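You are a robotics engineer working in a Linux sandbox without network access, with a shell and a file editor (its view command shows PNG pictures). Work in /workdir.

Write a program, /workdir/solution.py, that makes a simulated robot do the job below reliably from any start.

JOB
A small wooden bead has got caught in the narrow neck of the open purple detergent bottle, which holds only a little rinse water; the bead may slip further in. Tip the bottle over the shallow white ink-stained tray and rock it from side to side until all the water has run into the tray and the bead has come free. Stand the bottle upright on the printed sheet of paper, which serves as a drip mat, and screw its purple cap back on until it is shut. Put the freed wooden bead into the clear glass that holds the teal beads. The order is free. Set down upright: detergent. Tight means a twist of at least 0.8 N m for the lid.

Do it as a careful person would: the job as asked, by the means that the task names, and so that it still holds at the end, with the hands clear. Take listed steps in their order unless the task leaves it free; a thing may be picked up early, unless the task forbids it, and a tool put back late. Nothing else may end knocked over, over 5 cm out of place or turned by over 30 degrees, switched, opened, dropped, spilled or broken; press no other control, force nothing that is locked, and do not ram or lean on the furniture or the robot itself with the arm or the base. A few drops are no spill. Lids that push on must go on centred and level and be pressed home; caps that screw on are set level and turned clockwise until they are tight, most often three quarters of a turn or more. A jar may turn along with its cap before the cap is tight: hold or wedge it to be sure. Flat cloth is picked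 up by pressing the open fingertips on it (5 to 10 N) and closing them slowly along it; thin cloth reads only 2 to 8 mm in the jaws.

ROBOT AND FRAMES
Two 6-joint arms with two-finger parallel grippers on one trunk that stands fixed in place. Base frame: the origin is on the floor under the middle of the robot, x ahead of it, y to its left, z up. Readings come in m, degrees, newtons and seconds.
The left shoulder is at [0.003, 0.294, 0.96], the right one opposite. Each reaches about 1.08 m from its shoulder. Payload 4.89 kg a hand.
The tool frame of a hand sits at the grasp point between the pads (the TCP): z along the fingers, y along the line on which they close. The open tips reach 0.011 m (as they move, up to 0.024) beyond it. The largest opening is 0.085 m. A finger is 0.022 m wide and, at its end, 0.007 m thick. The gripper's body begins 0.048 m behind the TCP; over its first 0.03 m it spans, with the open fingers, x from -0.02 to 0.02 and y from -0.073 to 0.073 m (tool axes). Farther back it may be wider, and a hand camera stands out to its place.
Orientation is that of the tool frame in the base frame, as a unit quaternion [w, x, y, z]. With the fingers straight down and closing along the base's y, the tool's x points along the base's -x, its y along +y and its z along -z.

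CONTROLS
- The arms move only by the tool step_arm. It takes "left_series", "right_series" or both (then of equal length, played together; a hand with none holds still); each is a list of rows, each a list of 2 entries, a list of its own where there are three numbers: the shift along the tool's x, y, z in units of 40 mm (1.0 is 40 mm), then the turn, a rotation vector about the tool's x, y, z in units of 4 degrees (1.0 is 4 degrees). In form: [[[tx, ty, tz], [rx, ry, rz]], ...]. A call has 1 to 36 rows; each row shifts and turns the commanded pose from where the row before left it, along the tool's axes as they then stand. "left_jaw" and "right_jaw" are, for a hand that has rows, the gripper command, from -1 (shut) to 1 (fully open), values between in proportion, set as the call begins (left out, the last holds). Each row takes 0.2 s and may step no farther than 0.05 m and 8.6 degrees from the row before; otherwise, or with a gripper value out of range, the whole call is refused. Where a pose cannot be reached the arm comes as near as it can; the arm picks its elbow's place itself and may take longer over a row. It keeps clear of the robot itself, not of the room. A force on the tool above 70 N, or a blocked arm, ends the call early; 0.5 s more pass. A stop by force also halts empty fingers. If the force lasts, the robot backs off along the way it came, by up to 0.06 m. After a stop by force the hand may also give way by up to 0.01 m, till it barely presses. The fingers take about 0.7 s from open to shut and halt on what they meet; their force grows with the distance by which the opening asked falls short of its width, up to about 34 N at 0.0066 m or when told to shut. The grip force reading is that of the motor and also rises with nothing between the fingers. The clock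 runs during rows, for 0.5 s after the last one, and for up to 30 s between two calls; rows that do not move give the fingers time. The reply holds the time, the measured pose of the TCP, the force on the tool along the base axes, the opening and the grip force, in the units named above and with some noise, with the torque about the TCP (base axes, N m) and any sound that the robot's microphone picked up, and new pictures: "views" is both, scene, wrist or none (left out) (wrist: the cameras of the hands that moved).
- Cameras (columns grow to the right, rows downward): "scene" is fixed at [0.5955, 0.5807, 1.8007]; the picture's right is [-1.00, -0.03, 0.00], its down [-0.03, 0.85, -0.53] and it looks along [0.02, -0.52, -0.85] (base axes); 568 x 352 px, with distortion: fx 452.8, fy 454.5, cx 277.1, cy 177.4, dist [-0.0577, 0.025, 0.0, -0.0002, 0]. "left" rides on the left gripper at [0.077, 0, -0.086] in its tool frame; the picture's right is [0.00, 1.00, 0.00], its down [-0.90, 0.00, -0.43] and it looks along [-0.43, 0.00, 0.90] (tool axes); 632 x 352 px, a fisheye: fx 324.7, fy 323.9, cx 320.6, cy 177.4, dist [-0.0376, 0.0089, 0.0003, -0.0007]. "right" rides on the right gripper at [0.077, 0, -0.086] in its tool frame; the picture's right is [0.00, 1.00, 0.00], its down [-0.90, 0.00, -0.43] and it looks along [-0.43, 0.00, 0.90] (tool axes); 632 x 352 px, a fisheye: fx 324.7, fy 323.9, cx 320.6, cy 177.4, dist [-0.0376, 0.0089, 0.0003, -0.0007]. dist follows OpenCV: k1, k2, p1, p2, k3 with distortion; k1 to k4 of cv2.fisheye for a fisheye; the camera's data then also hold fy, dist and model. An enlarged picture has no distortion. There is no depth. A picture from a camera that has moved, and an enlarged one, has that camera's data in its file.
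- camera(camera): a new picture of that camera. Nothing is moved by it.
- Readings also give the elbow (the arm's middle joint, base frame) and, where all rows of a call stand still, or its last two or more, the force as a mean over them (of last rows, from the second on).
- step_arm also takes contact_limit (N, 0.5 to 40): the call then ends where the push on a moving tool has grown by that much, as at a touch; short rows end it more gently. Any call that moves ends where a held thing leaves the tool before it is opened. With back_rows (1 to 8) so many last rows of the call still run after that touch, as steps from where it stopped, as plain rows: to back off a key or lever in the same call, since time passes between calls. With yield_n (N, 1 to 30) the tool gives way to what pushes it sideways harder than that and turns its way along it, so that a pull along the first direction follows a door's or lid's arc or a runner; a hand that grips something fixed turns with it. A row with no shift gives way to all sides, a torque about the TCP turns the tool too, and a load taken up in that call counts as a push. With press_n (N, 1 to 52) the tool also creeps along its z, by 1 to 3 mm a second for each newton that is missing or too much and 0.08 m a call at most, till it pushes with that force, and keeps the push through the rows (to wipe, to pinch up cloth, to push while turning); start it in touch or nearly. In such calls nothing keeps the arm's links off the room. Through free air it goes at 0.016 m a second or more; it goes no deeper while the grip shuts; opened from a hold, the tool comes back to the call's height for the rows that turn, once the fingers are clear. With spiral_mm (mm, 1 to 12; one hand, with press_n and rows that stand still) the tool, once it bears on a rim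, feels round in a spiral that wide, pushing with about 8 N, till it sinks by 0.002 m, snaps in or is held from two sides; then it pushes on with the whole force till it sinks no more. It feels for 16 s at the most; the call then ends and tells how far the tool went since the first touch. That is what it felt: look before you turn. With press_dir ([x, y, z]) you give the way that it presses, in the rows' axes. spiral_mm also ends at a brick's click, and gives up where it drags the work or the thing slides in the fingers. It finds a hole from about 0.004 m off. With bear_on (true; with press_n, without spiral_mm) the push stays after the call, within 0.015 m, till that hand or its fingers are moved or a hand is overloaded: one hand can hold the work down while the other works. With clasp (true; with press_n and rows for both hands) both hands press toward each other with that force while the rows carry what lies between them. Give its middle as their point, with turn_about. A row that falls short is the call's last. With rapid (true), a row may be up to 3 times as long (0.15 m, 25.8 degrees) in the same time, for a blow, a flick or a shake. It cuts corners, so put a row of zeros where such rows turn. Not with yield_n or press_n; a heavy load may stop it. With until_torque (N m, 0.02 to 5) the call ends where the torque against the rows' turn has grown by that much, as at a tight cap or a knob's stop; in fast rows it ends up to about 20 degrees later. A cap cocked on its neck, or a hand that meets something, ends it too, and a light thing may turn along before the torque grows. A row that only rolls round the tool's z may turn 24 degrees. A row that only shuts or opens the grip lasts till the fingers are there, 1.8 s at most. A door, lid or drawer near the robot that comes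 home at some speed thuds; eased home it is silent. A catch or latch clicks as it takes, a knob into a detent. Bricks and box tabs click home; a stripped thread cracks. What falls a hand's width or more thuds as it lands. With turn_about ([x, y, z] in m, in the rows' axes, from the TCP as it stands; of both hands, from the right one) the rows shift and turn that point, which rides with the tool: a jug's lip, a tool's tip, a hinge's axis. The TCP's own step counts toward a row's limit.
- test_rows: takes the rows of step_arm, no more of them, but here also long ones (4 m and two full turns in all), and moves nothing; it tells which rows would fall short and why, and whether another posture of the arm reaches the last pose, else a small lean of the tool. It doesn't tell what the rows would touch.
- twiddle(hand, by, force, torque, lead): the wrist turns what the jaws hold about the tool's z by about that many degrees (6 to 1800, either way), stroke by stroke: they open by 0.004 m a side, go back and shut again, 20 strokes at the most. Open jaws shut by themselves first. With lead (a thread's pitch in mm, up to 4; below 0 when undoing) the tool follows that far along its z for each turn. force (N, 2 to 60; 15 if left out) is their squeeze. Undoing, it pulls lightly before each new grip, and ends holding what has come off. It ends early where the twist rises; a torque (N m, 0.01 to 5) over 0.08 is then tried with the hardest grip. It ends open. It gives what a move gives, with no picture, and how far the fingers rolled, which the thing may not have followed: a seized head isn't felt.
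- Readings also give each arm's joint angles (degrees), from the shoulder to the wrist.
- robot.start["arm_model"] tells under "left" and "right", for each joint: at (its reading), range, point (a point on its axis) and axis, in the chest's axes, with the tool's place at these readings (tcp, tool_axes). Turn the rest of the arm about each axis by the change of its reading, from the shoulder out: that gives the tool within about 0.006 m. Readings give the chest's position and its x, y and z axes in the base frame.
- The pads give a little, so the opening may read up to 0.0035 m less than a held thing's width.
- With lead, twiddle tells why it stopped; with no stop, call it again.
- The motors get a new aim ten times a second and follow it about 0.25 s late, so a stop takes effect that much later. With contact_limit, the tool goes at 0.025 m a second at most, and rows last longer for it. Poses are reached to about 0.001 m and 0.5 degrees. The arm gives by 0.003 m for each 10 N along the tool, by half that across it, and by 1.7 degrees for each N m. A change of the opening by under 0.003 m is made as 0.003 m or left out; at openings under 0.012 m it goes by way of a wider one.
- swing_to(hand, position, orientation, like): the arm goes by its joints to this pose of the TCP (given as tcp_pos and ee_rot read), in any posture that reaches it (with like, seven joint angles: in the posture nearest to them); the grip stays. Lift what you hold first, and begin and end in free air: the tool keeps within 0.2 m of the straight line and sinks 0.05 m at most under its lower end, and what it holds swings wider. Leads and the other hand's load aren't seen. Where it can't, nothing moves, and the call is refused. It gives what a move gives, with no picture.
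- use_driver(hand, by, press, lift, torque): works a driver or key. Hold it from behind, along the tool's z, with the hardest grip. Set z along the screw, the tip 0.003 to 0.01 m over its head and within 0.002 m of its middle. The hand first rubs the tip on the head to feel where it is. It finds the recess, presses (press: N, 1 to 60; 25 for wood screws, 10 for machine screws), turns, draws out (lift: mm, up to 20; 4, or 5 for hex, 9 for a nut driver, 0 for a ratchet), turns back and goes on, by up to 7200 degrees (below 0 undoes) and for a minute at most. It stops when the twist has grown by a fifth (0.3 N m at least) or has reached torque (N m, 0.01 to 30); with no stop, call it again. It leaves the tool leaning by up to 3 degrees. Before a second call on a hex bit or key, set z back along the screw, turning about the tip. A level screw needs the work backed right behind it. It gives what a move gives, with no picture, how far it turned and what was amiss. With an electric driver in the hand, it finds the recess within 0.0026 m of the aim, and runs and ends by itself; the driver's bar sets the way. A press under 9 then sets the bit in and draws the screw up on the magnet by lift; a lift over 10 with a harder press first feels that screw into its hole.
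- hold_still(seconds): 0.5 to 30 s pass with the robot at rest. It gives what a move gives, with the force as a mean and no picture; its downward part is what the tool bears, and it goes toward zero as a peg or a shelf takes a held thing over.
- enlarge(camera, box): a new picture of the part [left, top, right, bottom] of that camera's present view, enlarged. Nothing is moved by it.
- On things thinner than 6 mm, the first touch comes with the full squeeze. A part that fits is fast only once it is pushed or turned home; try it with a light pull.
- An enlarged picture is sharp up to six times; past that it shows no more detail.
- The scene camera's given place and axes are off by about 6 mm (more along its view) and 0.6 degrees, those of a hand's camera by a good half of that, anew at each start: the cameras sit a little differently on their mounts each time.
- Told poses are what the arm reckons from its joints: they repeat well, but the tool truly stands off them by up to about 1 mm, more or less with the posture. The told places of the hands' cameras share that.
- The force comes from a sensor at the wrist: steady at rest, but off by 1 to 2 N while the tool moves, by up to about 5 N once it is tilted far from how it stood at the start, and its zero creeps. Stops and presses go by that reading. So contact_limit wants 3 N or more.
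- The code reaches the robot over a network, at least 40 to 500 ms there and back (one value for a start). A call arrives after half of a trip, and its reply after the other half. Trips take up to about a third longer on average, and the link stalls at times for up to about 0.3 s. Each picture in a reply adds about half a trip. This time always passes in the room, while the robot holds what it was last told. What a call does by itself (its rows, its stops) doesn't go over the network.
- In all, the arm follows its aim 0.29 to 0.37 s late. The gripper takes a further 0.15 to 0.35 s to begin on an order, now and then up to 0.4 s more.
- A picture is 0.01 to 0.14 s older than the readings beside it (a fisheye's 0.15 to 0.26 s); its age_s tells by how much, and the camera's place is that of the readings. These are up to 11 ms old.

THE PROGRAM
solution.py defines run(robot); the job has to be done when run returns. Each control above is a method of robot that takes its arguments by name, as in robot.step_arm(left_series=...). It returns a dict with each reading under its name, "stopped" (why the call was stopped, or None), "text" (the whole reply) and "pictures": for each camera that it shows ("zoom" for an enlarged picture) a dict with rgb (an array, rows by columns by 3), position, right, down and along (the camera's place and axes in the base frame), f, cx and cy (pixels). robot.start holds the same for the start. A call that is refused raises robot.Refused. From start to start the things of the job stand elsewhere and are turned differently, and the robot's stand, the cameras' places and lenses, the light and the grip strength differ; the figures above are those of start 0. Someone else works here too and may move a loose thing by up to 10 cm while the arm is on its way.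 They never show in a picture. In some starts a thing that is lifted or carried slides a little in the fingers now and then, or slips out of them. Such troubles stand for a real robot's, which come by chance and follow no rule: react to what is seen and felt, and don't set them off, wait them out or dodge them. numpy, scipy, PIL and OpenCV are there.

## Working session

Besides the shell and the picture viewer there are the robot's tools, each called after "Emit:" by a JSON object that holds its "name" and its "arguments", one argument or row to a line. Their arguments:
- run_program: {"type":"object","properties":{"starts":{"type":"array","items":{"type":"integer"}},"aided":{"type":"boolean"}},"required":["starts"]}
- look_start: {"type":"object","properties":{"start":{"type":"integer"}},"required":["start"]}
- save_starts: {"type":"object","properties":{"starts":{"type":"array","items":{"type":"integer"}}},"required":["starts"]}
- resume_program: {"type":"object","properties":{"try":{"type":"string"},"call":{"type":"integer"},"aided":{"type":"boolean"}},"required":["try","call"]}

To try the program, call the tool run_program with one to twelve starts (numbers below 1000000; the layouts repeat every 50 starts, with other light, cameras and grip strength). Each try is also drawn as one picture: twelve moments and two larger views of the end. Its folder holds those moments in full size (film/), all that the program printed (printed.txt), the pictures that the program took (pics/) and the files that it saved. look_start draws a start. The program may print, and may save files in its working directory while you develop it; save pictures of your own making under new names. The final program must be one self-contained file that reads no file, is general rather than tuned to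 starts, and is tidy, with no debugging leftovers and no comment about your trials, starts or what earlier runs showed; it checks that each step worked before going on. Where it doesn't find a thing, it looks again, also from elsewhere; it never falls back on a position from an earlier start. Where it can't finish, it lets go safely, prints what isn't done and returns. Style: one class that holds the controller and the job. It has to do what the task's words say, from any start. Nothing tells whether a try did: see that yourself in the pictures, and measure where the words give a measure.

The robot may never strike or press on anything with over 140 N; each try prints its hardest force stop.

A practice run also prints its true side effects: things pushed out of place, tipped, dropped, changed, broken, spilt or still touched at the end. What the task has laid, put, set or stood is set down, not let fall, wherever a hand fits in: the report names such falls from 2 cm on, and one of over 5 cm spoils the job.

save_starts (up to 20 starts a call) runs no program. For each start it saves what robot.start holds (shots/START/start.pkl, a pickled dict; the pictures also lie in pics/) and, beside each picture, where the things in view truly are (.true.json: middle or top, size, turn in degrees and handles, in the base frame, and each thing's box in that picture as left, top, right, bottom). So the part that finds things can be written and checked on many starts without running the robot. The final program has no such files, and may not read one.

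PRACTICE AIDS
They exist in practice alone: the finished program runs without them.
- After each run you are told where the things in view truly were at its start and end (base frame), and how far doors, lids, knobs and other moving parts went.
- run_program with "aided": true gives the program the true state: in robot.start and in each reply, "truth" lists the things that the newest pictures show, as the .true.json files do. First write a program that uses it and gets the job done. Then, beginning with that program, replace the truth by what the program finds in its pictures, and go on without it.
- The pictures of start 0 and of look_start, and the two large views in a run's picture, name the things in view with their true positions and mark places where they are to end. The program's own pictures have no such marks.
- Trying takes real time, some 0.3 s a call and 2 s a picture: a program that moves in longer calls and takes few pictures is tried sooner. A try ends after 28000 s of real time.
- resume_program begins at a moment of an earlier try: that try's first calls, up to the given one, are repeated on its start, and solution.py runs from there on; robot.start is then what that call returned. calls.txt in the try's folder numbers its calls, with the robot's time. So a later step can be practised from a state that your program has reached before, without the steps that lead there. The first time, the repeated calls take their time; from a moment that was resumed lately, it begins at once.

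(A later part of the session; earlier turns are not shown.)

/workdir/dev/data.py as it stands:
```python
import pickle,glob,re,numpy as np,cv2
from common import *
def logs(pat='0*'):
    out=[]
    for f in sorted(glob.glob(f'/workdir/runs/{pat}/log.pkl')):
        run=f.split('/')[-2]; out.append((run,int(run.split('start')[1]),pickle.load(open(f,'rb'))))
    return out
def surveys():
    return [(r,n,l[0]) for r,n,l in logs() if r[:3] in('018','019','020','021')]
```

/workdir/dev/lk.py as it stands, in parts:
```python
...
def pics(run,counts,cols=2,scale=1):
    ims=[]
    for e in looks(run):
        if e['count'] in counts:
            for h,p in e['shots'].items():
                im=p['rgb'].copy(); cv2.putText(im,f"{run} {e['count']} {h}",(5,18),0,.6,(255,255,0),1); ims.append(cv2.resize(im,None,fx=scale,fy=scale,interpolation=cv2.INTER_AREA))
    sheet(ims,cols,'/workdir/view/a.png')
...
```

```bash
cd /workdir && cat src/e_job.py
```

```text
    # ------------------------------------------------------------ taking hold and letting go

    def reach_for(self, hand, name, grip):
        """Goes to stand off a grip on a thing and looks again; tells whether the thing is still there."""
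        planned = self.at[name] @ grip
        self.set_jaws(hand, OPEN)
        self.go_to_any(hand, (planned @ shifted(z=-STANDOFF))[None])
        if not self.locate(name, self.look(*sorted({hand, 'left'}))):
            return False
        shift, turn = steps_of(np.array([planned, self.at[name] @ grip]))
        return np.linalg.norm(shift) < 0.015 and np.linalg.norm(turn) < 10

    def close_on(self, hand, name, grip, width):
        """Moves in from the standoff and grips; tells whether the fingers hold something of that width."""
        goal = self.at[name] @ grip
        back = goal @ shifted(z=place(np.linalg.inv(goal) @ self.tool(hand))[2])
        if not self.follow(hand, [back, goal @ shifted(z=-0.03)], 0.4) and not self.follow(
                hand, [goal], 0.15, contact_limit=8):
            self.set_jaws(hand, 0)
            if abs(self.opening(hand) - width) < 0.006:
                self.held[hand] = (name, np.linalg.inv(self.at.pop(name)) @ self.tool(hand))
                return True
            self.set_jaws(hand, OPEN)
        self.move(hand, [back], 0.4)
        return False

    def forget_grip(self, hand):
        """Notes the held thing as standing on the desk below the hand."""
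        pose = self.held_pose(hand)
        self.at[self.held[hand][0]] = standing(*place(pose)[:2], yaw_of(pose))
        self.held[hand] = None

    def let_go(self, hand, opening=OPEN, standoff=STANDOFF):
        """Opens the fingers and draws them back."""
        self.forget_grip(hand)
        self.set_jaws(hand, opening)
        self.move(hand, [self.tool(hand) @ shifted(z=-standoff)], 0.4)

    def hover(self, hand):
        """Holds the thing in a hand upright just above the desk."""
        pose = self.held_pose(hand)
        self.move(hand, [standing(*place(pose)[:2], yaw_of(pose), CARRY_LIFT) @ self.held[hand][1]], 0.15)

    def set_down(self, hand):
        """Stands the held thing on the desk below it."""
        self.check_grip(hand, self.look(hand))
        self.hover(hand)
        if not self.touch_down(hand, CARRY_LIFT + 0.015):
            raise RuntimeError(f'the {self.held[hand][0]} did not meet the desk')
        self.let_go(hand)

    # ------------------------------------------------------------ handling the bottle

    def plan_turn(self):
        """A grip on the neck for the left hand, and a pose to carry the bottle to where the right can take it."""
        bottle = self.at['bottle']
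        heading, pitch, roll = grid(np.arange(0, 360, 15), (35, 55, 70), (0, 180))
        grips = shifted(z=RIM_Z + 0.008) @ pointing(heading, pitch) @ turned('z', roll)
        able = self.approach_room('left', bottle @ grips, 'bottle') > 0.02
        grips, pitch = grips[able], pitch[able]
        spots, room = self.bottle_spots()
        turn = wrapped(yaw_of(spots) - yaw_of(bottle))
        cost = (6 * np.linalg.norm(place(spots) - place(bottle), axis=1) + np.abs(turn) / 150
                + np.abs(joints_for('right', spots @ HANDLE_GRIP)[:, 4] + 90) / 100 + 40 * np.maximum(0.05 - room, 0))
        cost = cost[:, None] + np.abs(pitch - 55) / 40
        for share in np.linspace(0, 1, 5):
            on_way = standing(*(place(bottle) + share * (place(spots) - place(bottle))).T[:2],
                              yaw_of(bottle) + share * turn, CARRY_LIFT)
            joints = joints_for('left', on_way[:, None] @ grips)
            cost[~(allowed(joints, 6) & (joints[..., 2] > 18 + 12 * share))] = np.inf
        lifted = shifted(z=CARRY_LIFT)
        for index in np.argsort(cost, axis=None)[:200]:
            spot, grip = np.unravel_index(index, cost.shape)
            if np.isfinite(cost[spot, grip]) and self.approach_room(
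                    'left', (spots[spot] @ grips[grip])[None], 'bottle', things={'bottle': spots[spot]}) > 0.02:
                if self.carry_route('left', grips[grip], lifted @ bottle, lifted @ spots[spot],
                                    opening=NECK_WIDTH) is not None:
                    return grips[grip], spots[spot]
        raise RuntimeError("no way to bring the bottle's handle into reach")

    def turn_bottle(self):
        """The left hand takes the bottle by its neck and stands it with the handle toward the right hand."""
        if self.held['left']:
            raise RuntimeError("the bottle's handle is out of reach")
        self.park('right')
        grip, spot = self.plan_turn()
        if self.reach_for('left', 'bottle', grip) and self.close_on('left', 'bottle', grip, NECK_WIDTH):
            self.hover('left')
            path = self.carry_route('left', self.held['left'][1], self.held_pose('left'), shifted(z=CARRY_LIFT) @ spot)
            if path is not None:
                self.move('left', path, 0.5)
            self.set_down('left')

    def take_handle(self):
        """The right hand takes the standing bottle by its handle, while the left camera looks on."""
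        for _ in range(8):
            way = joints_for('right', self.at['bottle'] @ HANDLE_GRIP @ shifted(z=np.array([0, -STANDOFF])))
            self.look_round(self.search('bottle', 0.36, 70, other=np.vstack([way[allowed(way)], self.joints('right')])))
            grip = (self.at['bottle'] @ HANDLE_GRIP)[None]
            if self.approach_room('right', grip, 'bottle', other=()) < 0.015:
                self.turn_bottle()
            elif (self.approach_room('right', grip, 'bottle') > 0.012 and self.reach_for('right', 'bottle', HANDLE_GRIP)
                  and self.close_on('right', 'bottle', HANDLE_GRIP, HANDLE_WIDTH)):
                pictures = self.look('left', 'right')
                self.check_grip('right', pictures, stands=True)
                self.look_round(pictures[:1])
                return
        raise RuntimeError('could not take the bottle by its handle')

    # ------------------------------------------------------------ emptying the bottle

    def pour_poses(self, way, roll, swing=0.0):
        """Tool poses with the bottle rolled over by roll, swung about its spout, and the spout over the tray."""
        middle, heading, side, pitch, heights = way
        roll, swing = np.broadcast_arrays(roll, swing)
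        lean = np.interp(roll, (0, 70, 115, 155), (0, pitch, pitch, 10))
        bottle = turned('z', heading + 180 + swing) @ turned('y', -lean) @ turned('x', side * roll) @ shifted(z=-SPOUT_Z)
        spout = middle - np.interp(roll, (105, 140), (0.02, 0))[:, None] * bottle[:, :2, 2]
        return shifted(*spout.T, DESK_Z + np.interp(roll, ROLLS, heights)) @ bottle @ self.held['right'][1]

    def lowest_way(self, *course):
        """Adds to a course of pouring the least height of the spout at each roll."""
        skin = apply(np.linalg.inv(self.held['right'][1]), SKINS['bottle'])
        balls = np.concatenate([LINK_BALLS[3], finger_balls(HANDLE_WIDTH), np.pad(skin, ((0, 0), (0, 1)))])
        heights = np.zeros(len(ROLLS))
        for swing in (0, -ROCK_SWING, ROCK_SWING):
            centres = apply(self.pour_poses((*course, 0 * ROLLS), ROLLS, swing * (ROLLS > BEAD_ROLL - 6)), balls[:, :3])
            for name in ('desk', 'furniture', 'tray', 'glass', 'cap'):
                margin = 0.016 if name in ('desk', 'tray') else 0.02
                lift = lift_over(BLOCKS[name], apply(np.linalg.inv(self.at[name]), centres), balls[:, 3] + margin)
                heights = np.maximum(heights, lift.max(1))
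        for index in range(len(ROLLS) - 2, -1, -1):
            heights[index] = max(heights[index], heights[index + 1] - 0.012)
        for index in range(1, len(ROLLS)):
            heights[index] = max(heights[index], heights[index - 1] - 0.03)
        return *course, heights + np.interp(ROLLS, (50, 90), (0.02, 0))

    def plan_pour(self):
        """The way to pour (the tray's middle, heading, side to roll to, pitch, heights) and the path to its start."""
        options, middle = [], place(self.at['tray'])[:2]
        for heading, side, pitch in zip(*grid(np.arange(-30, 120, 10), (-1, 1), (3, 12, 25, 40))):
            roughly = self.pour_poses((middle, heading, side, pitch, 0 * ROLLS + 0.08), ROLLS[15:])
            if not allowed(joints_for('right', roughly)).all():
                continue
            way = self.lowest_way(middle, heading, side, pitch)
            rocked = self.pour_poses(way, *grid((BEAD_ROLL, POUR_ROLL - 10), (-ROCK_SWING, ROCK_SWING)))
            room = min(self.room_along('right', self.pour_poses(way, ROLLS), 8, other=()).min(),
                       self.room('right', rocked, other=()).min())
            if room > 0.012:
                lengthwise = abs(np.sin(np.radians(heading - yaw_of(self.at['tray']))))
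                height = np.interp((103, 103, 135, 150), ROLLS, way[-1]).mean()
                options.append((height - 0.008 * lengthwise, len(options), way))
        for _, _, way in sorted(options)[:12]:
            start = self.pour_poses(way, [0.0])[0] @ np.linalg.inv(self.held['right'][1])
            path = self.carry_route('right', self.held['right'][1], self.held_pose('right'), start, other=())
            if path is not None:
                return way, path
        raise RuntimeError('no room to tip the bottle over the tray')

    def tip(self, way, roll, pace):
        """Rolls the bottle on from where it is along the way of pouring."""
        rolls = np.linspace(0, POUR_ROLL, 168)
        alike = (self.pour_poses(way, rolls)[:, :3, :3] * self.tool('right')[:3, :3]).sum((1, 2))
        self.move('right', self.pour_poses(way, np.linspace(rolls[alike.argmax()], roll, 24)), pace)

    def check_aim(self, way):
        """Looks how the bottle lies in the fingers, and that the tray is still in its place."""
        pictures = self.look('left', 'right')
        self.check_grip('right', pictures[1:])
        self.has_moved('tray', pictures[:1])
        if np.linalg.norm(place(self.at['tray'])[:2] - way[0]) > 0.015:
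            raise RuntimeError('the tray has been moved')

    def pour(self):
        """Tips the held bottle over the tray and rocks it, first for the bead and then for the water."""
        self.hover('right')
        self.check_grip('right', self.look('right'))
        way, path = self.plan_pour()
        poses = np.concatenate([path[::8], self.pour_poses(way, np.linspace(0, POUR_ROLL, 6))])
        self.view('tray', place(self.at['tray']), 0.42, 60, joints_for('right', poses),
                  joints_for('right', self.pour_poses(way, (70, BEAD_ROLL))))
        self.check_aim(way)
        self.move('right', path, 0.5)
        wave, swell = np.sin(np.linspace(0, 4 * np.pi, 49)), np.sin(np.linspace(0, 2 * np.pi, 49)) ** 2
        try:
            self.check_aim(way)
            self.tip(way, 70, 0.6)
            self.check_aim(way)
            self.tip(way, 90, 0.4)
            self.tip(way, BEAD_ROLL, 0.2)
            self.move('right', self.pour_poses(way, BEAD_ROLL, ROCK_SWING * wave), 0.5)
            self.check_aim(way)
            self.tip(way, POUR_ROLL, 0.2)
            self.move('right', self.pour_poses(way, POUR_ROLL - 25 * swell, ROCK_SWING * wave), 0.7)
        finally:
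            if self.holds('right'):
                self.tip(way, 0, 0.8)
                self.check_grip('right', self.look('right'))

    def empty_bottle(self):
        self.search('tray', 0.35, 75)
        self.take_handle()
        self.pour()
        self.stand_bottle()
        self.at.setdefault('bead', self.at['tray'])
        self.search('bead', 0.25, 85)

    # ------------------------------------------------------------ capping

    def can_cap(self, spot):
        """Whether the left hand can get at the cap and work from above on a bottle that stands at spot."""
        world = {'things': {'bottle': spot}, 'other': joints_for('right', spot @ HANDLE_GRIP)[None]}
        if not allowed(world['other']) or not joints_for('left', spot @ ABOVE_NECK)[2] > 22:
            return False
        above = self.room('left', spot @ shifted(z=RIM_Z) @ CAP_GRIPS, ('bottle',), OPEN, (), **world)
        fetch = self.approach_room('left', self.at['cap'] @ CAP_GRIPS, 'cap', things={'bottle': spot}, other=())
        return np.sort(above)[2] > 0.012 and (fetch > 0.02).sum() >= 4

    def stand_bottle(self, for_capping=True):
        """The right hand stands the bottle on a free place of the desk."""
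        spots, room = self.bottle_spots()
        here = self.held_pose('right')
        bend = np.nan_to_num(joints_for('left', spots @ ABOVE_NECK)[:, 2]) if for_capping else np.full(len(spots), 90)
        cost = (2 * np.linalg.norm(place(spots) - place(here), axis=1) + 40 * np.maximum(0.05 - room, 0)
                + np.abs(joints_for('right', spots @ HANDLE_GRIP)[:, 4] + 90) / 100 + np.maximum(45 - bend, 0) / 20)
        for spot in spots[bend > 28][np.argsort(cost[bend > 28])][:150]:
            if not for_capping or self.can_cap(spot):
                path = self.carry_route('right', self.held['right'][1], here, shifted(z=CARRY_LIFT) @ spot)
                if path is not None:
                    self.move('right', path, 0.5)
                    self.set_down('right')
                    self.park('right')
                    return
        raise RuntimeError('no free place to stand the bottle')

    def take_cap(self):
        for _ in range(6):
            self.search('cap', 0.3, 80)
            room = self.approach_room('left', self.at['cap'] @ CAP_GRIPS, 'cap')
            roll = np.abs(joints_for('left', self.at['cap'] @ CAP_GRIPS)[:, 5] - self.joints('left')[5])
            grip = CAP_GRIPS[np.argmax(np.where(room > 0, np.minimum(room, 0.04) - roll / 1e4, -1))]
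            if room.max() > 0.008 and self.reach_for('left', 'cap', grip) and self.close_on('left', 'cap', grip, 2 * CAP_R):
                self.move('left', [shifted(z=STANDOFF) @ self.tool('left')], 0.4)
                return
        raise RuntimeError('could not pick up the cap')

    def over_neck(self, height):
        """The left tool's pose with the cap level at height on the bottle's axis, and its last joint wound back."""
        cap = standing(*place(self.held_pose('right') @ shifted(z=RIM_Z))[:2], 0, height)
        grip = self.held['left'][1]
        return cap @ turned('z', WOUND_BACK - joints_for('left', cap @ grip)[5]) @ grip

    def cap_height(self):
        return place(self.held_pose('left'))[2] - DESK_Z

    def seat_cap(self):
        """Sets the cap on the neck; tells whether it went down to the thread."""
        pictures = self.look('left', 'right')
        self.check_grip('left', pictures[:1])
        self.check_grip('right', pictures, stands=True)
        self.move('left', [self.over_neck(SPOUT_Z + 0.025), self.over_neck(SPOUT_Z + 0.008)], 0.2)
        self.touch_down('left', 0.05)
        if self.cap_height() > RIM_Z + 0.008:
            self.play('left', [STILL] * 10, press_n=8, spiral_mm=7)
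        return abs(self.cap_height() - RIM_Z) < 0.008

    def tighten_cap(self):
        """Turns the seated cap clockwise; tells whether it went round freely and then became tight."""
        self.play('left', [STILL] * 2)
        idle, axis = self.now['left_moment'][2], place(np.linalg.inv(self.held['left'][1])).tolist()
        while self.now['left_moment'][2] - idle < TIGHT and self.joints('left')[5] > -WOUND_BACK:
            if self.now['left_moment'][2] - idle < 0.15 and self.joints('left')[5] > 8 - WOUND_BACK:
                rows = [[[0, 0, 0], [0, 0, 2]]] * min(36, int((self.joints('left')[5] + WOUND_BACK) / 8))
                self.play('left', rows, press_n=8, until_torque=0.3, turn_about=axis)
            else:
                self.play('left', [[[0, 0, 0], [0, 0, 0.75]], STILL], turn_about=axis)
        return self.now['left_moment'][2] - idle >= TIGHT and WOUND_BACK - self.joints('left')[5] > 150

    def cap_bottle(self):
        if not self.can_cap(self.at['bottle']):
            self.take_handle()
            self.hover('right')
            self.stand_bottle()
        self.take_cap()
        self.take_handle()
        self.go_to_any('left', self.over_neck(SPOUT_Z + 0.025)[None])
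        for _ in range(4):
            if self.seat_cap() and self.tighten_cap():
                self.capped = True
                self.let_go('left', standoff=0.06)
                del self.at['cap']
                return
            unwound = np.linspace(0, WOUND_BACK - self.joints('left')[5], 24)
            self.move('left', self.held_pose('left') @ turned('z', unwound) @ self.held['left'][1])
            self.move('left', [shifted(z=SPOUT_Z + 0.025 - self.cap_height()) @ self.tool('left')], 0.3, contact_limit=15)
        raise RuntimeError('the cap did not go on')

    # ------------------------------------------------------------ the paper

    def overhang(self, poses):
        """How far the foot of the bottle reaches over the paper's edge; negative where it lies within."""
        return (np.abs(apply(np.linalg.inv(self.at['paper']) @ poses, SKINS['bottle'])[..., :2]) - PAPER_HALF).max((-1, -2))

    def carry_to_paper(self):
        x, y, yaw = grid(np.arange(-0.04, 0.05, 0.02), np.arange(-0.04, 0.05, 0.02), np.arange(140, 280, 10))
        spots = standing(*place(self.at['paper'] @ shifted(x, y)).T[:2], yaw)
        free = np.minimum(self.approach_room('right', spots @ HANDLE_GRIP, 'bottle', other=()),
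                          self.room_around('right', apply(spots, SKINS['bottle']), 0, ('bottle', 'desk'), other=()).min(1))
        cost = (30 * np.hypot(x, y) + 30 * self.overhang(spots)
                + np.maximum(35 - joints_for('right', spots @ HANDLE_GRIP)[:, 2], 0) / 20)
        for spot in spots[free > 0.02][np.argsort(cost[free > 0.02])][:12]:
            path = self.carry_route('right', self.held['right'][1], self.held_pose('right'),
                                    shifted(z=CARRY_LIFT) @ spot, other=())
            if path is not None:
                if self.room('right', path[::4]).min() < 0.02:
                    self.view('paper', place(self.at['paper']), 0.55, 50, joints_for('right', path[::6]))
                self.move('right', path, 0.5)
                return
        raise RuntimeError('no way to the paper')

    def stand_on_paper(self):
        if not self.held['right']:
            self.take_handle()
        self.look_round(self.search('paper', 0.55, 50))
        self.hover('right')
        self.check_grip('right', self.look('right'))
        self.carry_to_paper()
        if self.has_moved('paper', self.look('left')):
            self.carry_to_paper()
        self.set_down('right')
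        pictures = self.look('left', 'right')
        self.has_moved('paper', pictures[:1])
        if not self.locate('bottle', pictures) or self.overhang(self.at['bottle']) > 0.01:
            raise RuntimeError('the bottle does not stand on the paper')
        self.park('right')

    # ------------------------------------------------------------ the bead

    def bead_grips(self):
        """Tool poses from above round the bead, and how far their fingertips stay from the tray's wall."""
        heading, aside = grid(np.arange(0, 360, 10), (0, -0.005, 0.005))
        poses = self.at['bead'] @ pointing(heading, 90) @ shifted(aside, 0, -0.016)
        tips = [(x, y, 0.02) for x in (-0.011, 0.011) for y in (-BEAD_OPENING / 2 - 0.006, BEAD_OPENING / 2 + 0.006)]
        outside = beside(BLOCKS['tray'], apply(np.linalg.inv(self.at['tray']) @ poses, tips))[..., 0]
        return poses, (-outside if self.inside('tray', self.at['bead']) else outside).min(1) - 0.3 * np.abs(aside)

    def stand_over_bead(self, poses, cost):
        """Goes to the cheapest of some tool poses at the bead, just above it; tells whether the bead is still there."""
        planned = self.at['bead']
        clear = self.approach_room('left', poses, 'tray', BEAD_OPENING, 0.05) > 0.008
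        grip = np.linalg.inv(planned) @ poses[clear][self.go_to_any('left', poses[clear] @ shifted(z=-0.05), cost[clear])]
        if not self.locate('bead', self.look('left'), 0.02):
            return False
        self.move('left', self.at['bead'] @ grip @ shifted(z=np.array([-0.05, -0.014])), 0.3)
        return True

    def roll_bead_inward(self):
        """Rolls the bead out of a corner of the tray under the closed fingertips."""
        inward = place(self.at['tray']) - place(self.at['bead'])
        heading = np.degrees(np.arctan2(inward[1], inward[0]))
        poses = (self.at['bead'] @ turned('z', heading) @ shifted(-0.005, 0, 0.028) @ pointing(np.array([0, 180]), 90))
        if self.stand_over_bead(poses, np.zeros(2)):
            self.set_jaws('left', 0)
            self.touch_down('left', 0.016, 3)
            self.follow('left', [shifted(*0.035 * unit(inward * (1, 1, 0))) @ self.tool('left')], 0.1)
            self.move('left', [shifted(z=0.04) @ self.tool('left')], 0.3)

    def take_bead(self):
        """Picks the bead up; tells False if it lies in the glass already."""
        for _ in range(8):
            self.set_jaws('left', BEAD_OPENING)
            pictures = self.search('bead', 0.25, 85)
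            self.locate('tray', pictures)
            self.has_moved('glass', pictures)
            if self.inside('glass', self.at['bead']):
                return False
            poses, wall = self.bead_grips()
            if wall.max() < 0.003 and self.inside('tray', self.at['bead']):
                self.roll_bead_inward()
            elif self.stand_over_bead(poses, 400 * np.maximum(0.014 - wall, 0)):
                self.touch_down('left', 0.025, 3)
                short = place(self.tool('left'))[2] - (place(self.at['bead'])[2] - BEAD_R + FINGER_REACH)
                self.move('left', [shifted(z=0.004 if short < 0.002 else 0.0013) @ self.tool('left')], 0.2)
                self.set_jaws('left', 0)
                if self.opening('left') > 0.012 and short < 0.005:
                    self.held['left'] = ('bead', np.linalg.inv(self.at['bead']) @ self.tool('left'))
                    self.move('left', [shifted(z=0.04) @ self.tool('left')], 0.3)
                    return True
                self.set_jaws('left', BEAD_OPENING)
                self.move('left', [shifted(z=0.05) @ self.tool('left')], 0.3)
        raise RuntimeError('could not pick up the bead')

    def move_bead(self):
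        self.search('glass', 0.3, 80)
        if not self.take_bead():
            return
        for _ in range(3):
            planned = self.at['glass']
            poses = planned @ shifted(z=GLASS_H + 0.05) @ pointing(np.arange(0, 360, 15), 90)
            room = np.minimum(self.room('left', poses), self.room('left', poses @ shifted(z=0.07), ('glass',)))
            self.go_to_any('left', poses[room > 0.015])
            if not self.locate('glass', self.look('left')):
                self.search('glass', 0.3, 80)
            elif np.linalg.norm(place(self.at['glass']) - place(planned)) < 0.02:
                break
        else:
            raise RuntimeError('could not get over the glass')
        pose = self.tool('left')
        pose[:2, 3] = place(self.at['glass'])[:2]
        self.move('left', [pose, pose @ shifted(z=0.04)], 0.3)
        self.touch_down('left', 0.06, 3)
        self.move('left', [shifted(z=0.003) @ self.tool('left')], 0.2)
        if not self.holds('left') or place(self.held_pose('left'))[2] > DESK_Z + GLASS_H - 0.02:
            raise RuntimeError('the bead did not get down into the glass')
        self.let_go('left', 0.025, 0.12)
        if self.locate('bead', self.look('left')) and not self.inside('glass', self.at['bead']):
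            raise RuntimeError('the bead lies beside the glass')

    # ------------------------------------------------------------ the whole job

    def survey(self):
        """Finds the desk, and on it the things that the arms have to mind."""
        x, y, yaw = grid(np.arange(-0.15, 0.25, 0.02), np.arange(-0.15, 0.2, 0.02), np.arange(-8, 9, 2))
        corners = standing(0.27, 0.295, -45) @ shifted(x, y) @ turned('z', yaw)
        for aside in (0, 15, -15):
            for hand in ('right', 'left'):
                pose = shifted(*place(SURVEY[hand])) @ turned('z', aside) @ shifted(*-place(SURVEY[hand])) @ SURVEY[hand]
                self.call('swing_to', hand=hand, position=place(pose).tolist(),
                          orientation=np.roll(Rotation.from_matrix(pose[:3, :3]).as_quat(), 1).tolist(),
                          like=np.insert(joints_for(hand, pose), 2, 0).tolist())
            pictures = self.look('left', 'right')
            desk, score = match('desk', pictures, corners, 0.02)
            if score > 0.6:
                self.at['desk'] = self.at['furniture'] = desk
                break
        else:
            raise RuntimeError('the desk is nowhere to be seen')
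        for name, count in (('bottle', 2), ('cap', 2), ('tray', 1), ('glass', 1), ('paper', 2)):
            self.locate(name, pictures[:count], ANYWHERE)
        for name in ('bottle', 'cap', 'tray', 'glass'):
            if name not in self.at:
                self.search(name, 0.45, 70)

    def put_aside(self):
        """Lays the cap on a free place of the desk, or the bead into the tray."""
        name, grip = self.held['left']
        if name == 'bead':
            spots = self.at['tray'] @ shifted(z=TRAY_FLOOR + BEAD_R) @ turned('z', np.arange(0, 360, 30))
        else:
            along, depth, yaw = grid(np.arange(0.12, 0.7, 0.04), np.arange(0.1, 0.34, 0.04), np.arange(0, 360, 60))
            spots = self.at['desk'] @ shifted(along, depth) @ turned('z', yaw)
        poses = shifted(z=0.04) @ spots @ grip
        room = self.room('left', poses, ('desk', 'tray') if name == 'bead' else ('desk',), OPEN)
        self.go_to_any('left', poses[room > 0.03], -40 * np.minimum(room[room > 0.03], 0.08))
        self.touch_down('left', 0.06, 3)
        self.let_go('left', BEAD_OPENING if name == 'bead' else OPEN)

    def clear_hands(self):
        """Sets down what the hands hold, and takes them out of the way."""
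        for hand in ('left', 'right'):
            if self.held[hand] and not self.holds(hand):
                self.let_go(hand, standoff=0.03)
            elif self.held[hand] and self.held[hand][0] != 'bottle':
                self.put_aside()
            elif self.held[hand] and place(self.held_pose(hand))[2] < DESK_Z + 0.004:
                self.let_go(hand)
            elif self.held[hand]:
                self.set_down(hand) if hand == 'left' else self.stand_bottle(for_capping=False)
        for hand in ('left', 'right'):
            self.park(hand)

    def run(self):
        steps = [(self.survey, 'finding the things'), (self.empty_bottle, 'emptying the bottle into the tray'),
                 (self.cap_bottle, 'screwing the cap on'), (self.stand_on_paper, 'standing the bottle on the paper'),
                 (self.move_bead, 'putting the bead into the glass'), (self.clear_hands, 'taking the hands away')]
        failures = 0
        while steps and failures < 4:
            try:
                if failures:
                    self.clear_hands()
                steps[0][0]()
                steps, failures = steps[1:], 0
            except RuntimeError as trouble:
                print(f'Trouble in {steps[0][1]}: {trouble}.')
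                failures += 1
        if steps:
            with contextlib.suppress(RuntimeError):
                self.clear_hands()
            print('Not done:', '; '.join(text for _, text in steps) + '.')


def run(robot):
    Job(robot).run()
```

```bash
cd /workdir && cat src/z_dev.py src/dev.sh src/final.sh && cat dev/lk.py && cat dev/fake.py
```

```text
# ---- development only: logs estimates against the truth (aided runs) and keeps pictures
class Dev(Job):
    NAMES = {'laundry detergent': 'bottle', 'mixing tray': 'tray', 'paper sheet': 'paper', 'wooden bead': 'bead',
             'bead jar': 'glass', 'lid': 'cap'}
    count = 0

    def __init__(self, robot):
        super().__init__(robot)
        self.true, self.seen, self.log = {}, {}, []

    def say(self, *a):
        print(f'[{self.count} {self.now["t"]:.0f}s]', *a)

    def call(self, control, **arguments):
        self.count += 1
        reply = super().call(control, **arguments)
        extra = [l[:130] for l in reply.get('text', '').split('\n') if l and not l.startswith(('left_', 'right_', 'chest', 't:', 'taken', 'left joints', 'right joints', 'stops so far', 'the left tool went', 'the right tool went')) and 'of its own' not in l and 'grew by the' not in l and 'as much as was asked' not in l]
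        if extra:
            self.say('TEXT', extra)
        for thing in reply.get('truth') or []:
            name = self.NAMES.get(thing['name'])
            if name:
                self.true[name] = thing
            if name in (None, 'bead') and not (name and self.held['left'] and self.held['left'][0] == 'bead'):
                continue
            hand = ([k for k, h in self.held.items() if h and h[0] == name] + [None])[0]
            p = place(np.linalg.inv(self.tool(hand)) @ shifted(*thing['centre'])) if hand else np.array(thing['centre'])
            old = self.seen.get(name)
            if not old or old[0] != hand or np.linalg.norm(p - old[1]) > 0.004:
                if old and old[0] == hand and not (name == 'cap' and self.capped) and abs(self.now['left_moment'][2]) < 0.3:
                    self.say('MOVED', name, hand, ((p - old[1]) * 1000).round(), 'tilt', thing.get('tilt'))
                self.seen[name] = (hand, p)
        return reply

    def look(self, *hands):
        pictures = super().look(*hands)
        self.log.append({'count': self.count, 'true': dict(self.true), 'at': dict(self.at), 'held': dict(self.held), 'capped': self.capped, 'mounts': dict(self.mounts),
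                         'shots': {h: {k: p[k] for k in ('rgb', 'position', 'right', 'down', 'along', 'f', 'fy', 'cx', 'cy', 'dist', 'model')} for h, p in zip(hands, pictures)},
                         'now': {k: v for k, v in self.now.items() if k not in ('pictures', 'truth')}})
        return pictures

    def error(self, name, pose):
        if name not in self.true or pose is None:
            return None
        middle = place(pose @ shifted(z={'bottle': 0.1415, 'cap': 0.02}.get(name, 0)))
        d = (middle - self.true[name]['centre']) * 1000
        if name in ('tray', 'glass', 'paper'):
            d[2] = 0
        return d

    def sighting(self, name, pictures, reach):
        pose, score = super().sighting(name, pictures, reach)
        d = self.error(name, pose)
        off = None if d is None else np.linalg.norm(d)
        turn = wrapped(yaw_of(pose) - self.true[name]['yaw']) if name == 'bottle' and d is not None else 0
        self.log[-1].setdefault('sightings', []).append((name, reach, score, d, turn, pose))
        if reach > 0.001 and score > SEARCHES[name][2] and off is not None and (off > {'paper': 15, 'bead': 5}.get(name, 9) or abs(turn) > 6):
            self.say('OFF', name, d.round(), round(turn), round(score, 2))
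        return pose, score

    def locate(self, name, pictures, reach=NEARBY):
        found = super().locate(name, pictures, reach)
        if not found:
            self.say('MISS', name, round(self.log[-1]['sightings'][-1][2], 2))
        return found

    def has_moved(self, name, pictures):
        old = self.at[name]
        moved = super().has_moved(name, pictures)
        if moved:
            self.say('has_moved', name, ((place(self.at[name]) - place(old)) * 1000).round())
        return moved

    def check_grip(self, hand, pictures, stands=False):
        old = self.held[hand][1]
        super().check_grip(hand, pictures, stands)
        name = self.held[hand][0]
        d = self.error(name, self.held_pose(hand))
        self.log[-1].setdefault('grips', []).append((hand, name, d, self.held[hand][1]))
        if old is self.held[hand][1] or (d is not None and np.linalg.norm(d) > 6):
            self.say('GRIP', hand, name, 'kept' if old is self.held[hand][1] else '', None if d is None else d.round())

    def seat_cap(self):
        before = self.count
        done = super().seat_cap()
        if not done or self.count - before > 4:
            self.say('seat', done, round(self.cap_height(), 4), 'calls', self.count - before)
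        return done

    def tighten_cap(self):
        done = super().tighten_cap()
        self.say('tight', done, round(self.joints('left')[5]), self.now['left_moment'][2])
        return done

    def roll_bead_inward(self):
        self.say('roll bead', place(np.linalg.inv(self.at['tray']) @ self.at['bead']).round(3))
        super().roll_bead_inward()

    def run(self):
        import pickle
        try:
            super().run()
        finally:
            pickle.dump(self.log, open('looks.pkl', 'wb'))


def run(robot):
    Dev(robot).run()
cd /workdir/src; cat a_geometry.py b_vision.py c_control.py e_job.py z_dev.py > ../solution.py
cd /workdir/src; cat a_geometry.py b_vision.py c_control.py e_job.py > ../solution.py
from vis import *
import sys
def looks(run): return pickle.load(open(glob.glob(f'/workdir/runs/{run}/looks.pkl')[0],'rb'))
def brief(run,a=0,b=999):
    for e in looks(run):
        if a<=e['count']<=b:
            print(e['count'],'%.0f'%e['now']['t'],''.join(h[0] for h in e['shots']),[(n,r,round(float(s),2),None if d is None else d.round().tolist(),None if P is None else round(float(yaw_of(P)))) for n,r,s,d,t,P in e.get('sightings',[])],[(h,n,None if d is None else d.round().tolist()) for h,n,d,g in e.get('grips',[])])
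def pics(run,counts,cols=2,scale=1):
    ims=[]
    for e in looks(run):
        if e['count'] in counts:
            for h,p in e['shots'].items():
                im=p['rgb'].copy(); cv2.putText(im,f"{run} {e['count']} {h}",(5,18),0,.6,(255,255,0),1); ims.append(cv2.resize(im,None,fx=scale,fy=scale,interpolation=cv2.INTER_AREA))
    sheet(ims,cols,'/workdir/view/a.png')
if __name__=='__main__': brief(sys.argv[1],*map(int,sys.argv[2:]))
"""kinematic stand-in robot to test planning"""
import sys,io,contextlib,time,traceback,numpy as np
from common import load,truth,shift
src=''.join(open('/workdir/src/'+f).read() for f in ('a_geometry.py','b_vision.py','c_control.py','e_job.py'))
G={}; exec(compile(src,'sol','exec'),G); globals().update({k:v for k,v in G.items() if not k.startswith('__')})
class Fake:
    class Refused(Exception): pass
    def __init__(s,n,rng=None):
        st=load(n); s.T={}; s.q={}; s.w={'left':.085,'right':.085}; s.t=0; s.hold={}; s.tw=0; s.calls=0; s.pics=0
        for h in s.w:
            T=shifted(*st[h+'_tcp_pos']); T[:3,:3]=Rotation.from_quat(np.roll(st[h+'_ee_rot'],-1)).as_matrix(); s.T[h]=T; s.q[h]=np.delete(st[h+'_joint angles'],2)
        t=truth(n); s.paper=t['paper sheet']
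        s.P={k:standing(*t[m]['centre'][:2],t[m]['yaw']) for k,m in (('bottle','laundry detergent'),('tray','mixing tray'),('glass','bead jar'))}
        s.P['cap']=standing(*(shift(n)[:2]+(0.686,-0.021)))
        if rng is not None:
            s.P['bottle']=s.P['bottle']@turned('z',rng.uniform(0,360)); s.P['tray']=s.P['tray']@turned('z',rng.uniform(0,360))
        s.P['bead']=s.P['tray']@shifted(0.01,0.01,0.013)
        c=np.array(s.paper['own_corners']); e=max((c[1]-c[0],c[3]-c[0]),key=np.linalg.norm); s.P['paper']=standing(*s.paper['centre'][:2],np.degrees(np.arctan2(e[1],e[0])))
        s.desk=shifted(*shift(n))@standing(0.382*.7071,0.418*.7071,-45)
        s.start=s.reply()
    def reply(s,stopped=None):
        o={'t':s.t,'stopped':stopped,'right_mean force':[0,0,0]}
        for h in s.w:
            o[h+'_tcp_pos']=place(s.T[h]).tolist(); o[h+'_ee_rot']=np.roll(Rotation.from_matrix(s.T[h][:3,:3]).as_quat(),1).tolist()
            o[h+'_joint angles']=np.insert(s.q[h],2,0).tolist(); o[h+'_grip_width']=s.w[h]; o[h+'_force']=[0,0,0]; o[h+'_moment']=[0,0,max(0,(s.tw-265)*.06)]
        return o
    def camera(s,camera): s.pics+=1; return s.reply()
    def hold_still(s,seconds): s.t+=seconds; return s.reply()
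    def swing_to(s,hand,position,orientation,like):
        s.q[hand]=np.delete(like,2); assert allowed(s.q[hand]),(hand,s.q[hand]); s.T[hand]=link_frames(hand,s.q[hand])[3]; return s.reply()
    def step_arm(s,**a):
        h='left' if 'left_series' in a else 'right'; rows=a[h+'_series']; assert 1<=len(rows)<=36; s.calls+=1; s.t+=.7+.2*len(rows)
        if h+'_jaw' in a:
            s.w[h]=(a[h+'_jaw']+1)/2*.085; s.hold.pop(h,None)
            if s.w[h]==0:
                for k,l,w in (('cap',(0,0,.032),.058),('bottle',(.064,0,.157),.024),('bottle',(0,0,.258),.052),('bead',(0,0,.018),.019)):
                    if np.linalg.norm(place(s.P[k]@shifted(*l))-place(s.T[h]))<.012: s.hold[h]=(k,np.linalg.inv(s.T[h])@s.P[k]); s.w[h]=w; break
        for t,r in rows:
            assert np.linalg.norm(t)*.04<=.05 and (np.linalg.norm(r)*4<=8.6 or not any(r[:2]+t)),(t,r)
            D=shifted(*np.multiply(t,.04)); D[:3,:3]=Rotation.from_rotvec(np.multiply(r,4),degrees=True).as_matrix(); s.T[h]=s.T[h]@D
            s.q[h]=joints_for(h,s.T[h]); assert np.isfinite(s.q[h]).all() and abs(s.q[h][5])<175,('reach',h,s.q[h])
            k=s.hold.get(h,[None])[0]
            if k: s.P[k]=s.T[h]@s.hold[h][1]
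            if k=='cap' and np.linalg.norm(t)<.02 and place(s.P[k])[2]<.995 and place(s.P[k])[2]>.9:
                s.tw+=r[2]*4
                if 'until_torque' in a and s.tw>268: return s.reply('torque')
            if 'contact_limit' in a and len(rows)>1 and rows[0]==rows[-1]:
                z=place(s.P[k])[2] if k else place(s.T[h])[2]
                if z<{'bottle':.7401,'cap':.9901,'bead':.794,None:.7666}[k]: return s.reply('touch')
        return s.reply()
class Sim(Job):
    def look(s,*hands):
        G['match']=lambda *a:(s.robot.desk,1); s.robot.pics+=len(hands); return list(hands)
    def sighting(s,name,pictures,reach):
        P=s.robot.P[name]
        return (shifted(*place(P)) if name=='bead' else standing(*place(P)[:2],yaw_of(P) if name not in('cap','glass') else 0)),1
    def check_grip(s,*a,**k): pass
if __name__=='__main__':
    rand=len(sys.argv)>3
    for n in range(int(sys.argv[1]),int(sys.argv[2])):
        f=Fake(n%40,np.random.default_rng(n) if rand else None); t0=time.time(); buf=io.StringIO(); log=[]
        j=Sim(f)
        for name in ('plan_turn','plan_pour'):
            def wrap(fn,name=name):
                def g(*a,**k):
                    r=fn(*a,**k); log.append('turn %d->%d %.2f'%(yaw_of(j.at['bottle']),yaw_of(r[1]),np.linalg.norm(place(r[1])-place(j.at['bottle']))) if name=='plan_turn' else 'pour %d %d %d '%r[0][1:4]+str(np.interp((103,135,160),ROLLS,r[0][4]).round(3))); return r
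                return g
            setattr(j,name,wrap(getattr(j,name)))
        try:
            with contextlib.redirect_stdout(buf): j.run()
            res='ok' if not buf.getvalue() else buf.getvalue()
        except Exception as e:
            res='FAIL '+repr(e)+' '+'/'.join(f.name for f in traceback.extract_tb(e.__traceback__)[2:])
        print(n,res,'cpu %.1f simt %d calls %d pics %d'%(time.time()-t0,f.t,f.calls,f.pics),log,flush=True)
```

```bash
cd /workdir && ls runs/022_start16 runs/022_start16/film && head -c 2500 runs/022_start16/printed.txt && sed -n 30,50p runs/022_start16/calls.txt | cut -c1-220
```

```text
runs/022_start16:
calls.txt
film
film.png
looks.pkl
pics
printed.txt
solution.py

runs/022_start16/film:
00_0s.png
01_31s.png
02_58s.png
03_80s.png
04_109s.png
05_143s.png
06_191s.png
07_239s.png
08_299s.png
09_351s.png
10_440s.png
11_536s.png
[17 48s] MOVED bottle left [ 9. -2. 14.] tilt 0
[19 52s] GRIP left bottle  [17. -2. 10.]
[40 109s] MOVED bottle right [-27.  34. -12.] tilt 9
[42 109s] GRIP right bottle kept [ 2. 37. 29.]
[45 118s] GRIP right bottle kept [-10.  38. -26.]
[50 135s] GRIP right bottle kept [ -9.  13. -45.]
[57 172s] GRIP right bottle kept [ 2. 36. 30.]
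[58 181s] MOVED bottle right [7. 6. 1.] tilt 1
[59 181s] GRIP right bottle kept [-29.  31.  23.]
[119 322s] GRIP left cap kept [ 1. -1. -0.]
[135 356s] MOVED bottle right [-1.  5. -2.] tilt 1
[138 360s] MOVED bottle right [-1.  5. -3.] tilt 1
[138 360s] MOVED cap left [-5.  0.  1.] tilt 1
[143 367s] MOVED bottle right [ 1.  4. -1.] tilt 2
[147 372s] tight False -166 0.93
[148 376s] TEXT ['stopped in row 12 (left hand): the held thing left the tool; the commanded pose is now the measured one']
[148 376s] MOVED bottle right [-1.  5. -9.] tilt 3
[148 376s] MOVED cap left [-25.  -4.   2.] tilt 3
Trouble in screwing the cap on: the left arm was stopped (stopped in row 12 (left hand): the held thing left the tool; the commanded pose is now the measured one).
[151 383s] MOVED cap None [14.  0. -1.] tilt 0
[164 432s] MOVED cap None [ 1. -1. 20.] tilt 0
[165 440s] MOVED bottle left [36. 36.  3.] tilt 20
[165 440s] MOVED cap None [ 280. -227.  -15.] tilt 20
Trouble in screwing the cap on: the left arm was stopped (fell short).
[166 440s] GRIP left bottle kept [ 42. -18.  21.]
[167 443s] MOVED bottle left [-3.  7. -3.] tilt 20
[167 443s] MOVED cap None [0. 6. 1.] tilt 20
Trouble in screwing the cap on: the left arm was stopped (fell short).
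[168 443s] GRIP left bottle kept [ 45. -22.  20.]
[169 446s] MOVED bottle left [-10.   1. -13.] tilt 22
[169 446s] MOVED cap None [  7. -12.  -2.] tilt 22
[171 450s] MOVED cap None [-27.   3.   2.] tilt 17
[172 453s] TEXT ['heard: thud, thud, thud']
[172 453s] MOVED bottle None [-347. -494. -847.] tilt 90
[176 468s] MISS bottle 0
[178 473s] MISS bottle 0
[181 487s] MISS bottle 0
[183 494s] MISS bottle 0
[185 499s] MISS bottle 0
[187 504s] MISS bottle 0
[189 510s] MISS bottle 0
[191 518s] MISS bottle 0
[193 526s] MISS bottle 0
[195 530s] MISS bottle 0
Trouble in screwing the cap on: the bottle is nowhere to be seen.
Not done: screwing the cap on; standing the bottle on the paper; putting the bead into the glass; taking the hands away.
30 84.3 s step_arm
31 87.1 s step_arm
32 89.9 s step_arm
33 90.3 s camera
34 90.9 s camera
35 94.4 s step_arm
36 94.7 s camera
37 102.4 s step_arm
38 102.9 s camera
39 103.5 s camera
40 109.4 s step_arm
41 109.7 s camera
42 110.3 s camera
43 117.5 s step_arm
44 117.8 s camera
45 118.3 s camera
46 122.4 s step_arm
47 128.2 s step_arm
48 134.6 s step_arm
49 135.1 s camera
50 135.6 s camera
```

```bash
cd /workdir/dev && python3 lk.py 022_start16 0 70 && cat vis.py common.py
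```

```text
4 7 lr [('bottle', 1.3, 0.74, [2.0, -0.0, 0.0], 111), ('cap', 1.3, 0.75, None, -22), ('tray', 1.3, 0.55, [-6.0, 4.0, 0.0], 128), ('glass', 1.3, 0.77, [-3.0, 1.0, 0.0], 0), ('paper', 1.3, 0.52, [3.0, 0.0, 0.0], 41)] []
6 17 l [('tray', 0.13, 0.78, [-3.0, 1.0, 0.0], 127)] []
8 21 l [('bottle', 0.13, 0.94, [-1.0, 1.0, 0.0], 110), ('tray', 0.13, 0.62, [-3.0, 2.0, 0.0], 126), ('glass', 0.13, 0.44, [1.0, -1.0, 0.0], 0), ('cap', 0.13, 0.85, [-1.0, 1.0, -0.0], -4)] []
12 31 l [('bottle', 0.13, 0.93, [-1.0, -2.0, 0.0], 110)] []
19 52 l [] [('left', 'bottle', [17.0, -2.0, 10.0])]
25 71 l [('bottle', 0.13, 0.9, [-0.0, 1.0, 0.0], -171), ('tray', 0.13, 0.44, [-2.0, 3.0, 0.0], 124), ('glass', 0.13, 0.61, [1.0, 1.0, 0.0], 0), ('cap', 0.13, 0.78, [1.0, 3.0, -0.0], -17)] []
29 80 lr [('bottle', 0.13, 0.91, [-0.0, 1.0, 1.0], -171)] []
34 90 lr [('tray', 0.13, 0.44, [-2.0, 3.0, 0.0], 125), ('glass', 0.13, 0.61, [1.0, 1.0, 0.0], 0), ('cap', 0.13, 0.76, [1.0, 3.0, -0.0], -17)] [('right', 'bottle', [-1.0, 0.0, 1.0])]
36 94 r [] [('right', 'bottle', [-0.0, -1.0, 3.0])]
39 102 lr [('tray', 0.13, 0.72, [-5.0, -1.0, 0.0], 126)] [('right', 'bottle', [-0.0, -0.0, 3.0])]
42 109 lr [('tray', 0.13, 0.45, [-4.0, 1.0, 0.0], 127)] [('right', 'bottle', [2.0, 37.0, 29.0])]
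45 118 lr [('tray', 0.13, 0.72, [-4.0, -0.0, 0.0], 126)] [('right', 'bottle', [-10.0, 38.0, -26.0])]
50 135 lr [('tray', 0.13, 0.7, [-4.0, -0.0, 0.0], 126)] [('right', 'bottle', [-9.0, 13.0, -45.0])]
57 172 r [] [('right', 'bottle', [2.0, 36.0, 30.0])]
59 181 r [] [('right', 'bottle', [-29.0, 31.0, 23.0])]
66 204 l [('bead', 0.13, 0.92, [1.0, -2.0, 1.0], 0)] []
69 215 l [('bead', 0.13, 0.9, [-1.0, -0.0, 1.0], 0)] []
from data import *
src=''.join(open('/workdir/src/'+f).read() for f in ('a_geometry.py','b_vision.py'))
G={}; exec(compile(src,'sol','exec'),G); globals().update({k:v for k,v in G.items() if not k.startswith('__')})
def true_pose(e,name):
    t=e['true'][name]
    if name=='bottle': return standing(*t['centre'][:2],t['yaw'],t['centre'][2]-0.8815)
    if name=='bead': return shifted(*t['centre'])
    if name=='paper':
        c=np.array(t['own_corners']); d=max((c[1]-c[0],c[3]-c[0]),key=np.linalg.norm); return standing(*t['centre'][:2],np.degrees(np.arctan2(d[1],d[0])))
    return standing(*t['centre'][:2],t.get('yaw',0) if name=='tray' else 0)
def true_desk(n): return shifted(*shift(n))@standing(0.382*.7071,0.418*.7071,-45)
def tool_of(e,hand):
    p=shifted(*e['now'][hand+'_tcp_pos']); p[:3,:3]=Rotation.from_quat(np.roll(e['now'][hand+'_ee_rot'],-1)).as_matrix(); return p
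def err(T,P,sym=360):
    d=(place(P)-place(T))*1000; return [d[0],d[1],(wrapped(yaw_of(P)-yaw_of(T))+sym/2)%sym-sym/2]
def pictured(e,c,cal):
    p=prepared(e['shots'][c]); T=tool_of(e,c)
    p['position']=place(T)+(cal[c][1] if c in cal else place(CAMERA)@CAMERA[:3,:3])@p['axes']
    if e['now'][c+'_grip_width']>.084:
        m=np.arange(-.009,.0091,.003)
        P,s=match('fingers',[p],T@shifted(*grid(m,m,m)),.003)
        if s>cal.get(c,[.5])[0]:
            cal[c]=(s,p['axes']@(p['position']-place(P))); p['position']=place(T)+cal[c][1]@p['axes']
    return p
def entries(pat='01[89]*'):
    for r,n,l in logs(pat):
        cal={}
        for i,e in enumerate(l):
            yield n,i,e,{c:pictured(e,c,cal) for c in (e['cameras'] if i else ('left','right')) if c!='scene'}
def report(R):
    for k,v in R.items():
        v=np.array(v); print(k,len(v),'mean',v[:,1:].mean(0),'std',v[:,1:].std(0),'min score',v[:,-1].min().round(1),'worst',*v[np.argsort(-np.hypot(v[:,1],v[:,2]))[:3]])
np.set_printoptions(suppress=True,precision=1,linewidth=190,floatmode='fixed')
def cached(): return pickle.load(open('/workdir/dev/cache.pkl','rb'))
import pickle, json, numpy as np, cv2
def load(s): return pickle.load(open(f'/workdir/shots/{s}/start.pkl','rb'))
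def truth(s):
    T={}
    for c in ['left','right','scene']:
        for t in json.load(open(f'/workdir/shots/{s}/pics/000_{c}.true.json'))['things']:
            T.setdefault(t['name'],t)
    return T
def sheet(ims, cols, path):
    h=max(i.shape[0] for i in ims); w=max(i.shape[1] for i in ims)
    rows=(len(ims)+cols-1)//cols
    S=np.zeros((rows*h,cols*w,3),np.uint8)
    for k,i in enumerate(ims):
        S[k//cols*h:k//cols*h+i.shape[0],k%cols*w:k%cols*w+i.shape[1]]=i
    cv2.imwrite(path,S[...,::-1])
def project(p,P):
    P=np.asarray(P,float); d=P-np.asarray(p['position'])
    x=d@np.asarray(p['right']); y=d@np.asarray(p['down']); z=d@np.asarray(p['along'])
    k=p.get('dist'); m=p.get('model'); fy=p.get('fy',p['f'])
    if m=='fisheye':
        r=np.hypot(x,y)+1e-12; t=np.arctan2(r,z); t2=t*t
        s=t*(1+t2*(k[0]+t2*(k[1]+t2*(k[2]+t2*k[3]))))/r
        u,v=x*s,y*s
    else:
        z=np.where(z>1e-3,z,1e-3)
        u,v=x/z,y/z
        if m=='radial':
            r2=np.minimum(u*u+v*v,2); s=1+r2*(k[0]+r2*(k[1]+r2*k[4]))
            u,v=u*s+2*k[2]*u*v+k[3]*(r2+2*u*u),v*s+k[2]*(r2+2*v*v)+2*k[3]*u*v
    return np.stack([p['cx']+p['f']*u,p['cy']+fy*v],-1)
def ortho(p,z,x0,x1,y0,y1,res):
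    xs=np.arange(x1,x0,-res); ys=np.arange(y1,y0,-res)
    X,Y=np.meshgrid(xs,ys,indexing='ij')
    uv=project(p,np.stack([X,Y,np.full_like(X,z)],-1)).astype(np.float32)
    im=cv2.remap(p['rgb'],uv[...,0],uv[...,1],cv2.INTER_LINEAR)
    h,w=p['rgb'].shape[:2]
    ok=(uv[...,0]>=0)&(uv[...,0]<w-1)&(uv[...,1]>=0)&(uv[...,1]<h-1)
    return im,ok
import glob,os
def pic(path):
    p=json.load(open(path[:-4]+'.json')); p['rgb']=cv2.imread(path)[...,::-1].copy(); return p
def runpics(run,pat='*'): return sorted(glob.glob(f'/workdir/runs/{run}*/pics/{pat}.png'))
def show(files,cols=3,out='/workdir/view/a.png',scale=1):
    ims=[]
    for f in files:
        im=cv2.imread(f)[...,::-1].copy()
        if scale!=1: im=cv2.resize(im,None,fx=scale,fy=scale,interpolation=cv2.INTER_AREA if scale<1 else cv2.INTER_CUBIC)
        cv2.putText(im,os.path.basename(f)[:-4],(5,18),0,0.6,(255,255,0),1); ims.append(im)
    sheet(ims,cols,out)
def deskview(p,z,u0=-0.05,u1=1.25,v0=0.35,v1=1.2,res=0.0025):
    U,V=np.meshgrid(np.arange(u0,u1,res),np.arange(v1,v0,-res)); r=np.sqrt(.5)
    P=np.stack([(U+V)*r,(V-U)*r,np.full_like(U,z)],-1); uv=project(p,P).astype(np.float32)
    im=cv2.remap(p['rgb'],uv[...,0],uv[...,1],cv2.INTER_LINEAR)
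    return im
def shift(s): return np.array([*(np.array(truth(s%50)['paper sheet']['centre'][:2])-[1.011,-0.212]),0])
def inroom(p,s):
    p=dict(p); p['position']=np.array(p['position'])-shift(s); return p
```

```bash
cd /workdir/dev && python3 -c "
from lk import *
pics('022_start16',[19,39,42,45])
"
```

```text
(no output)
```

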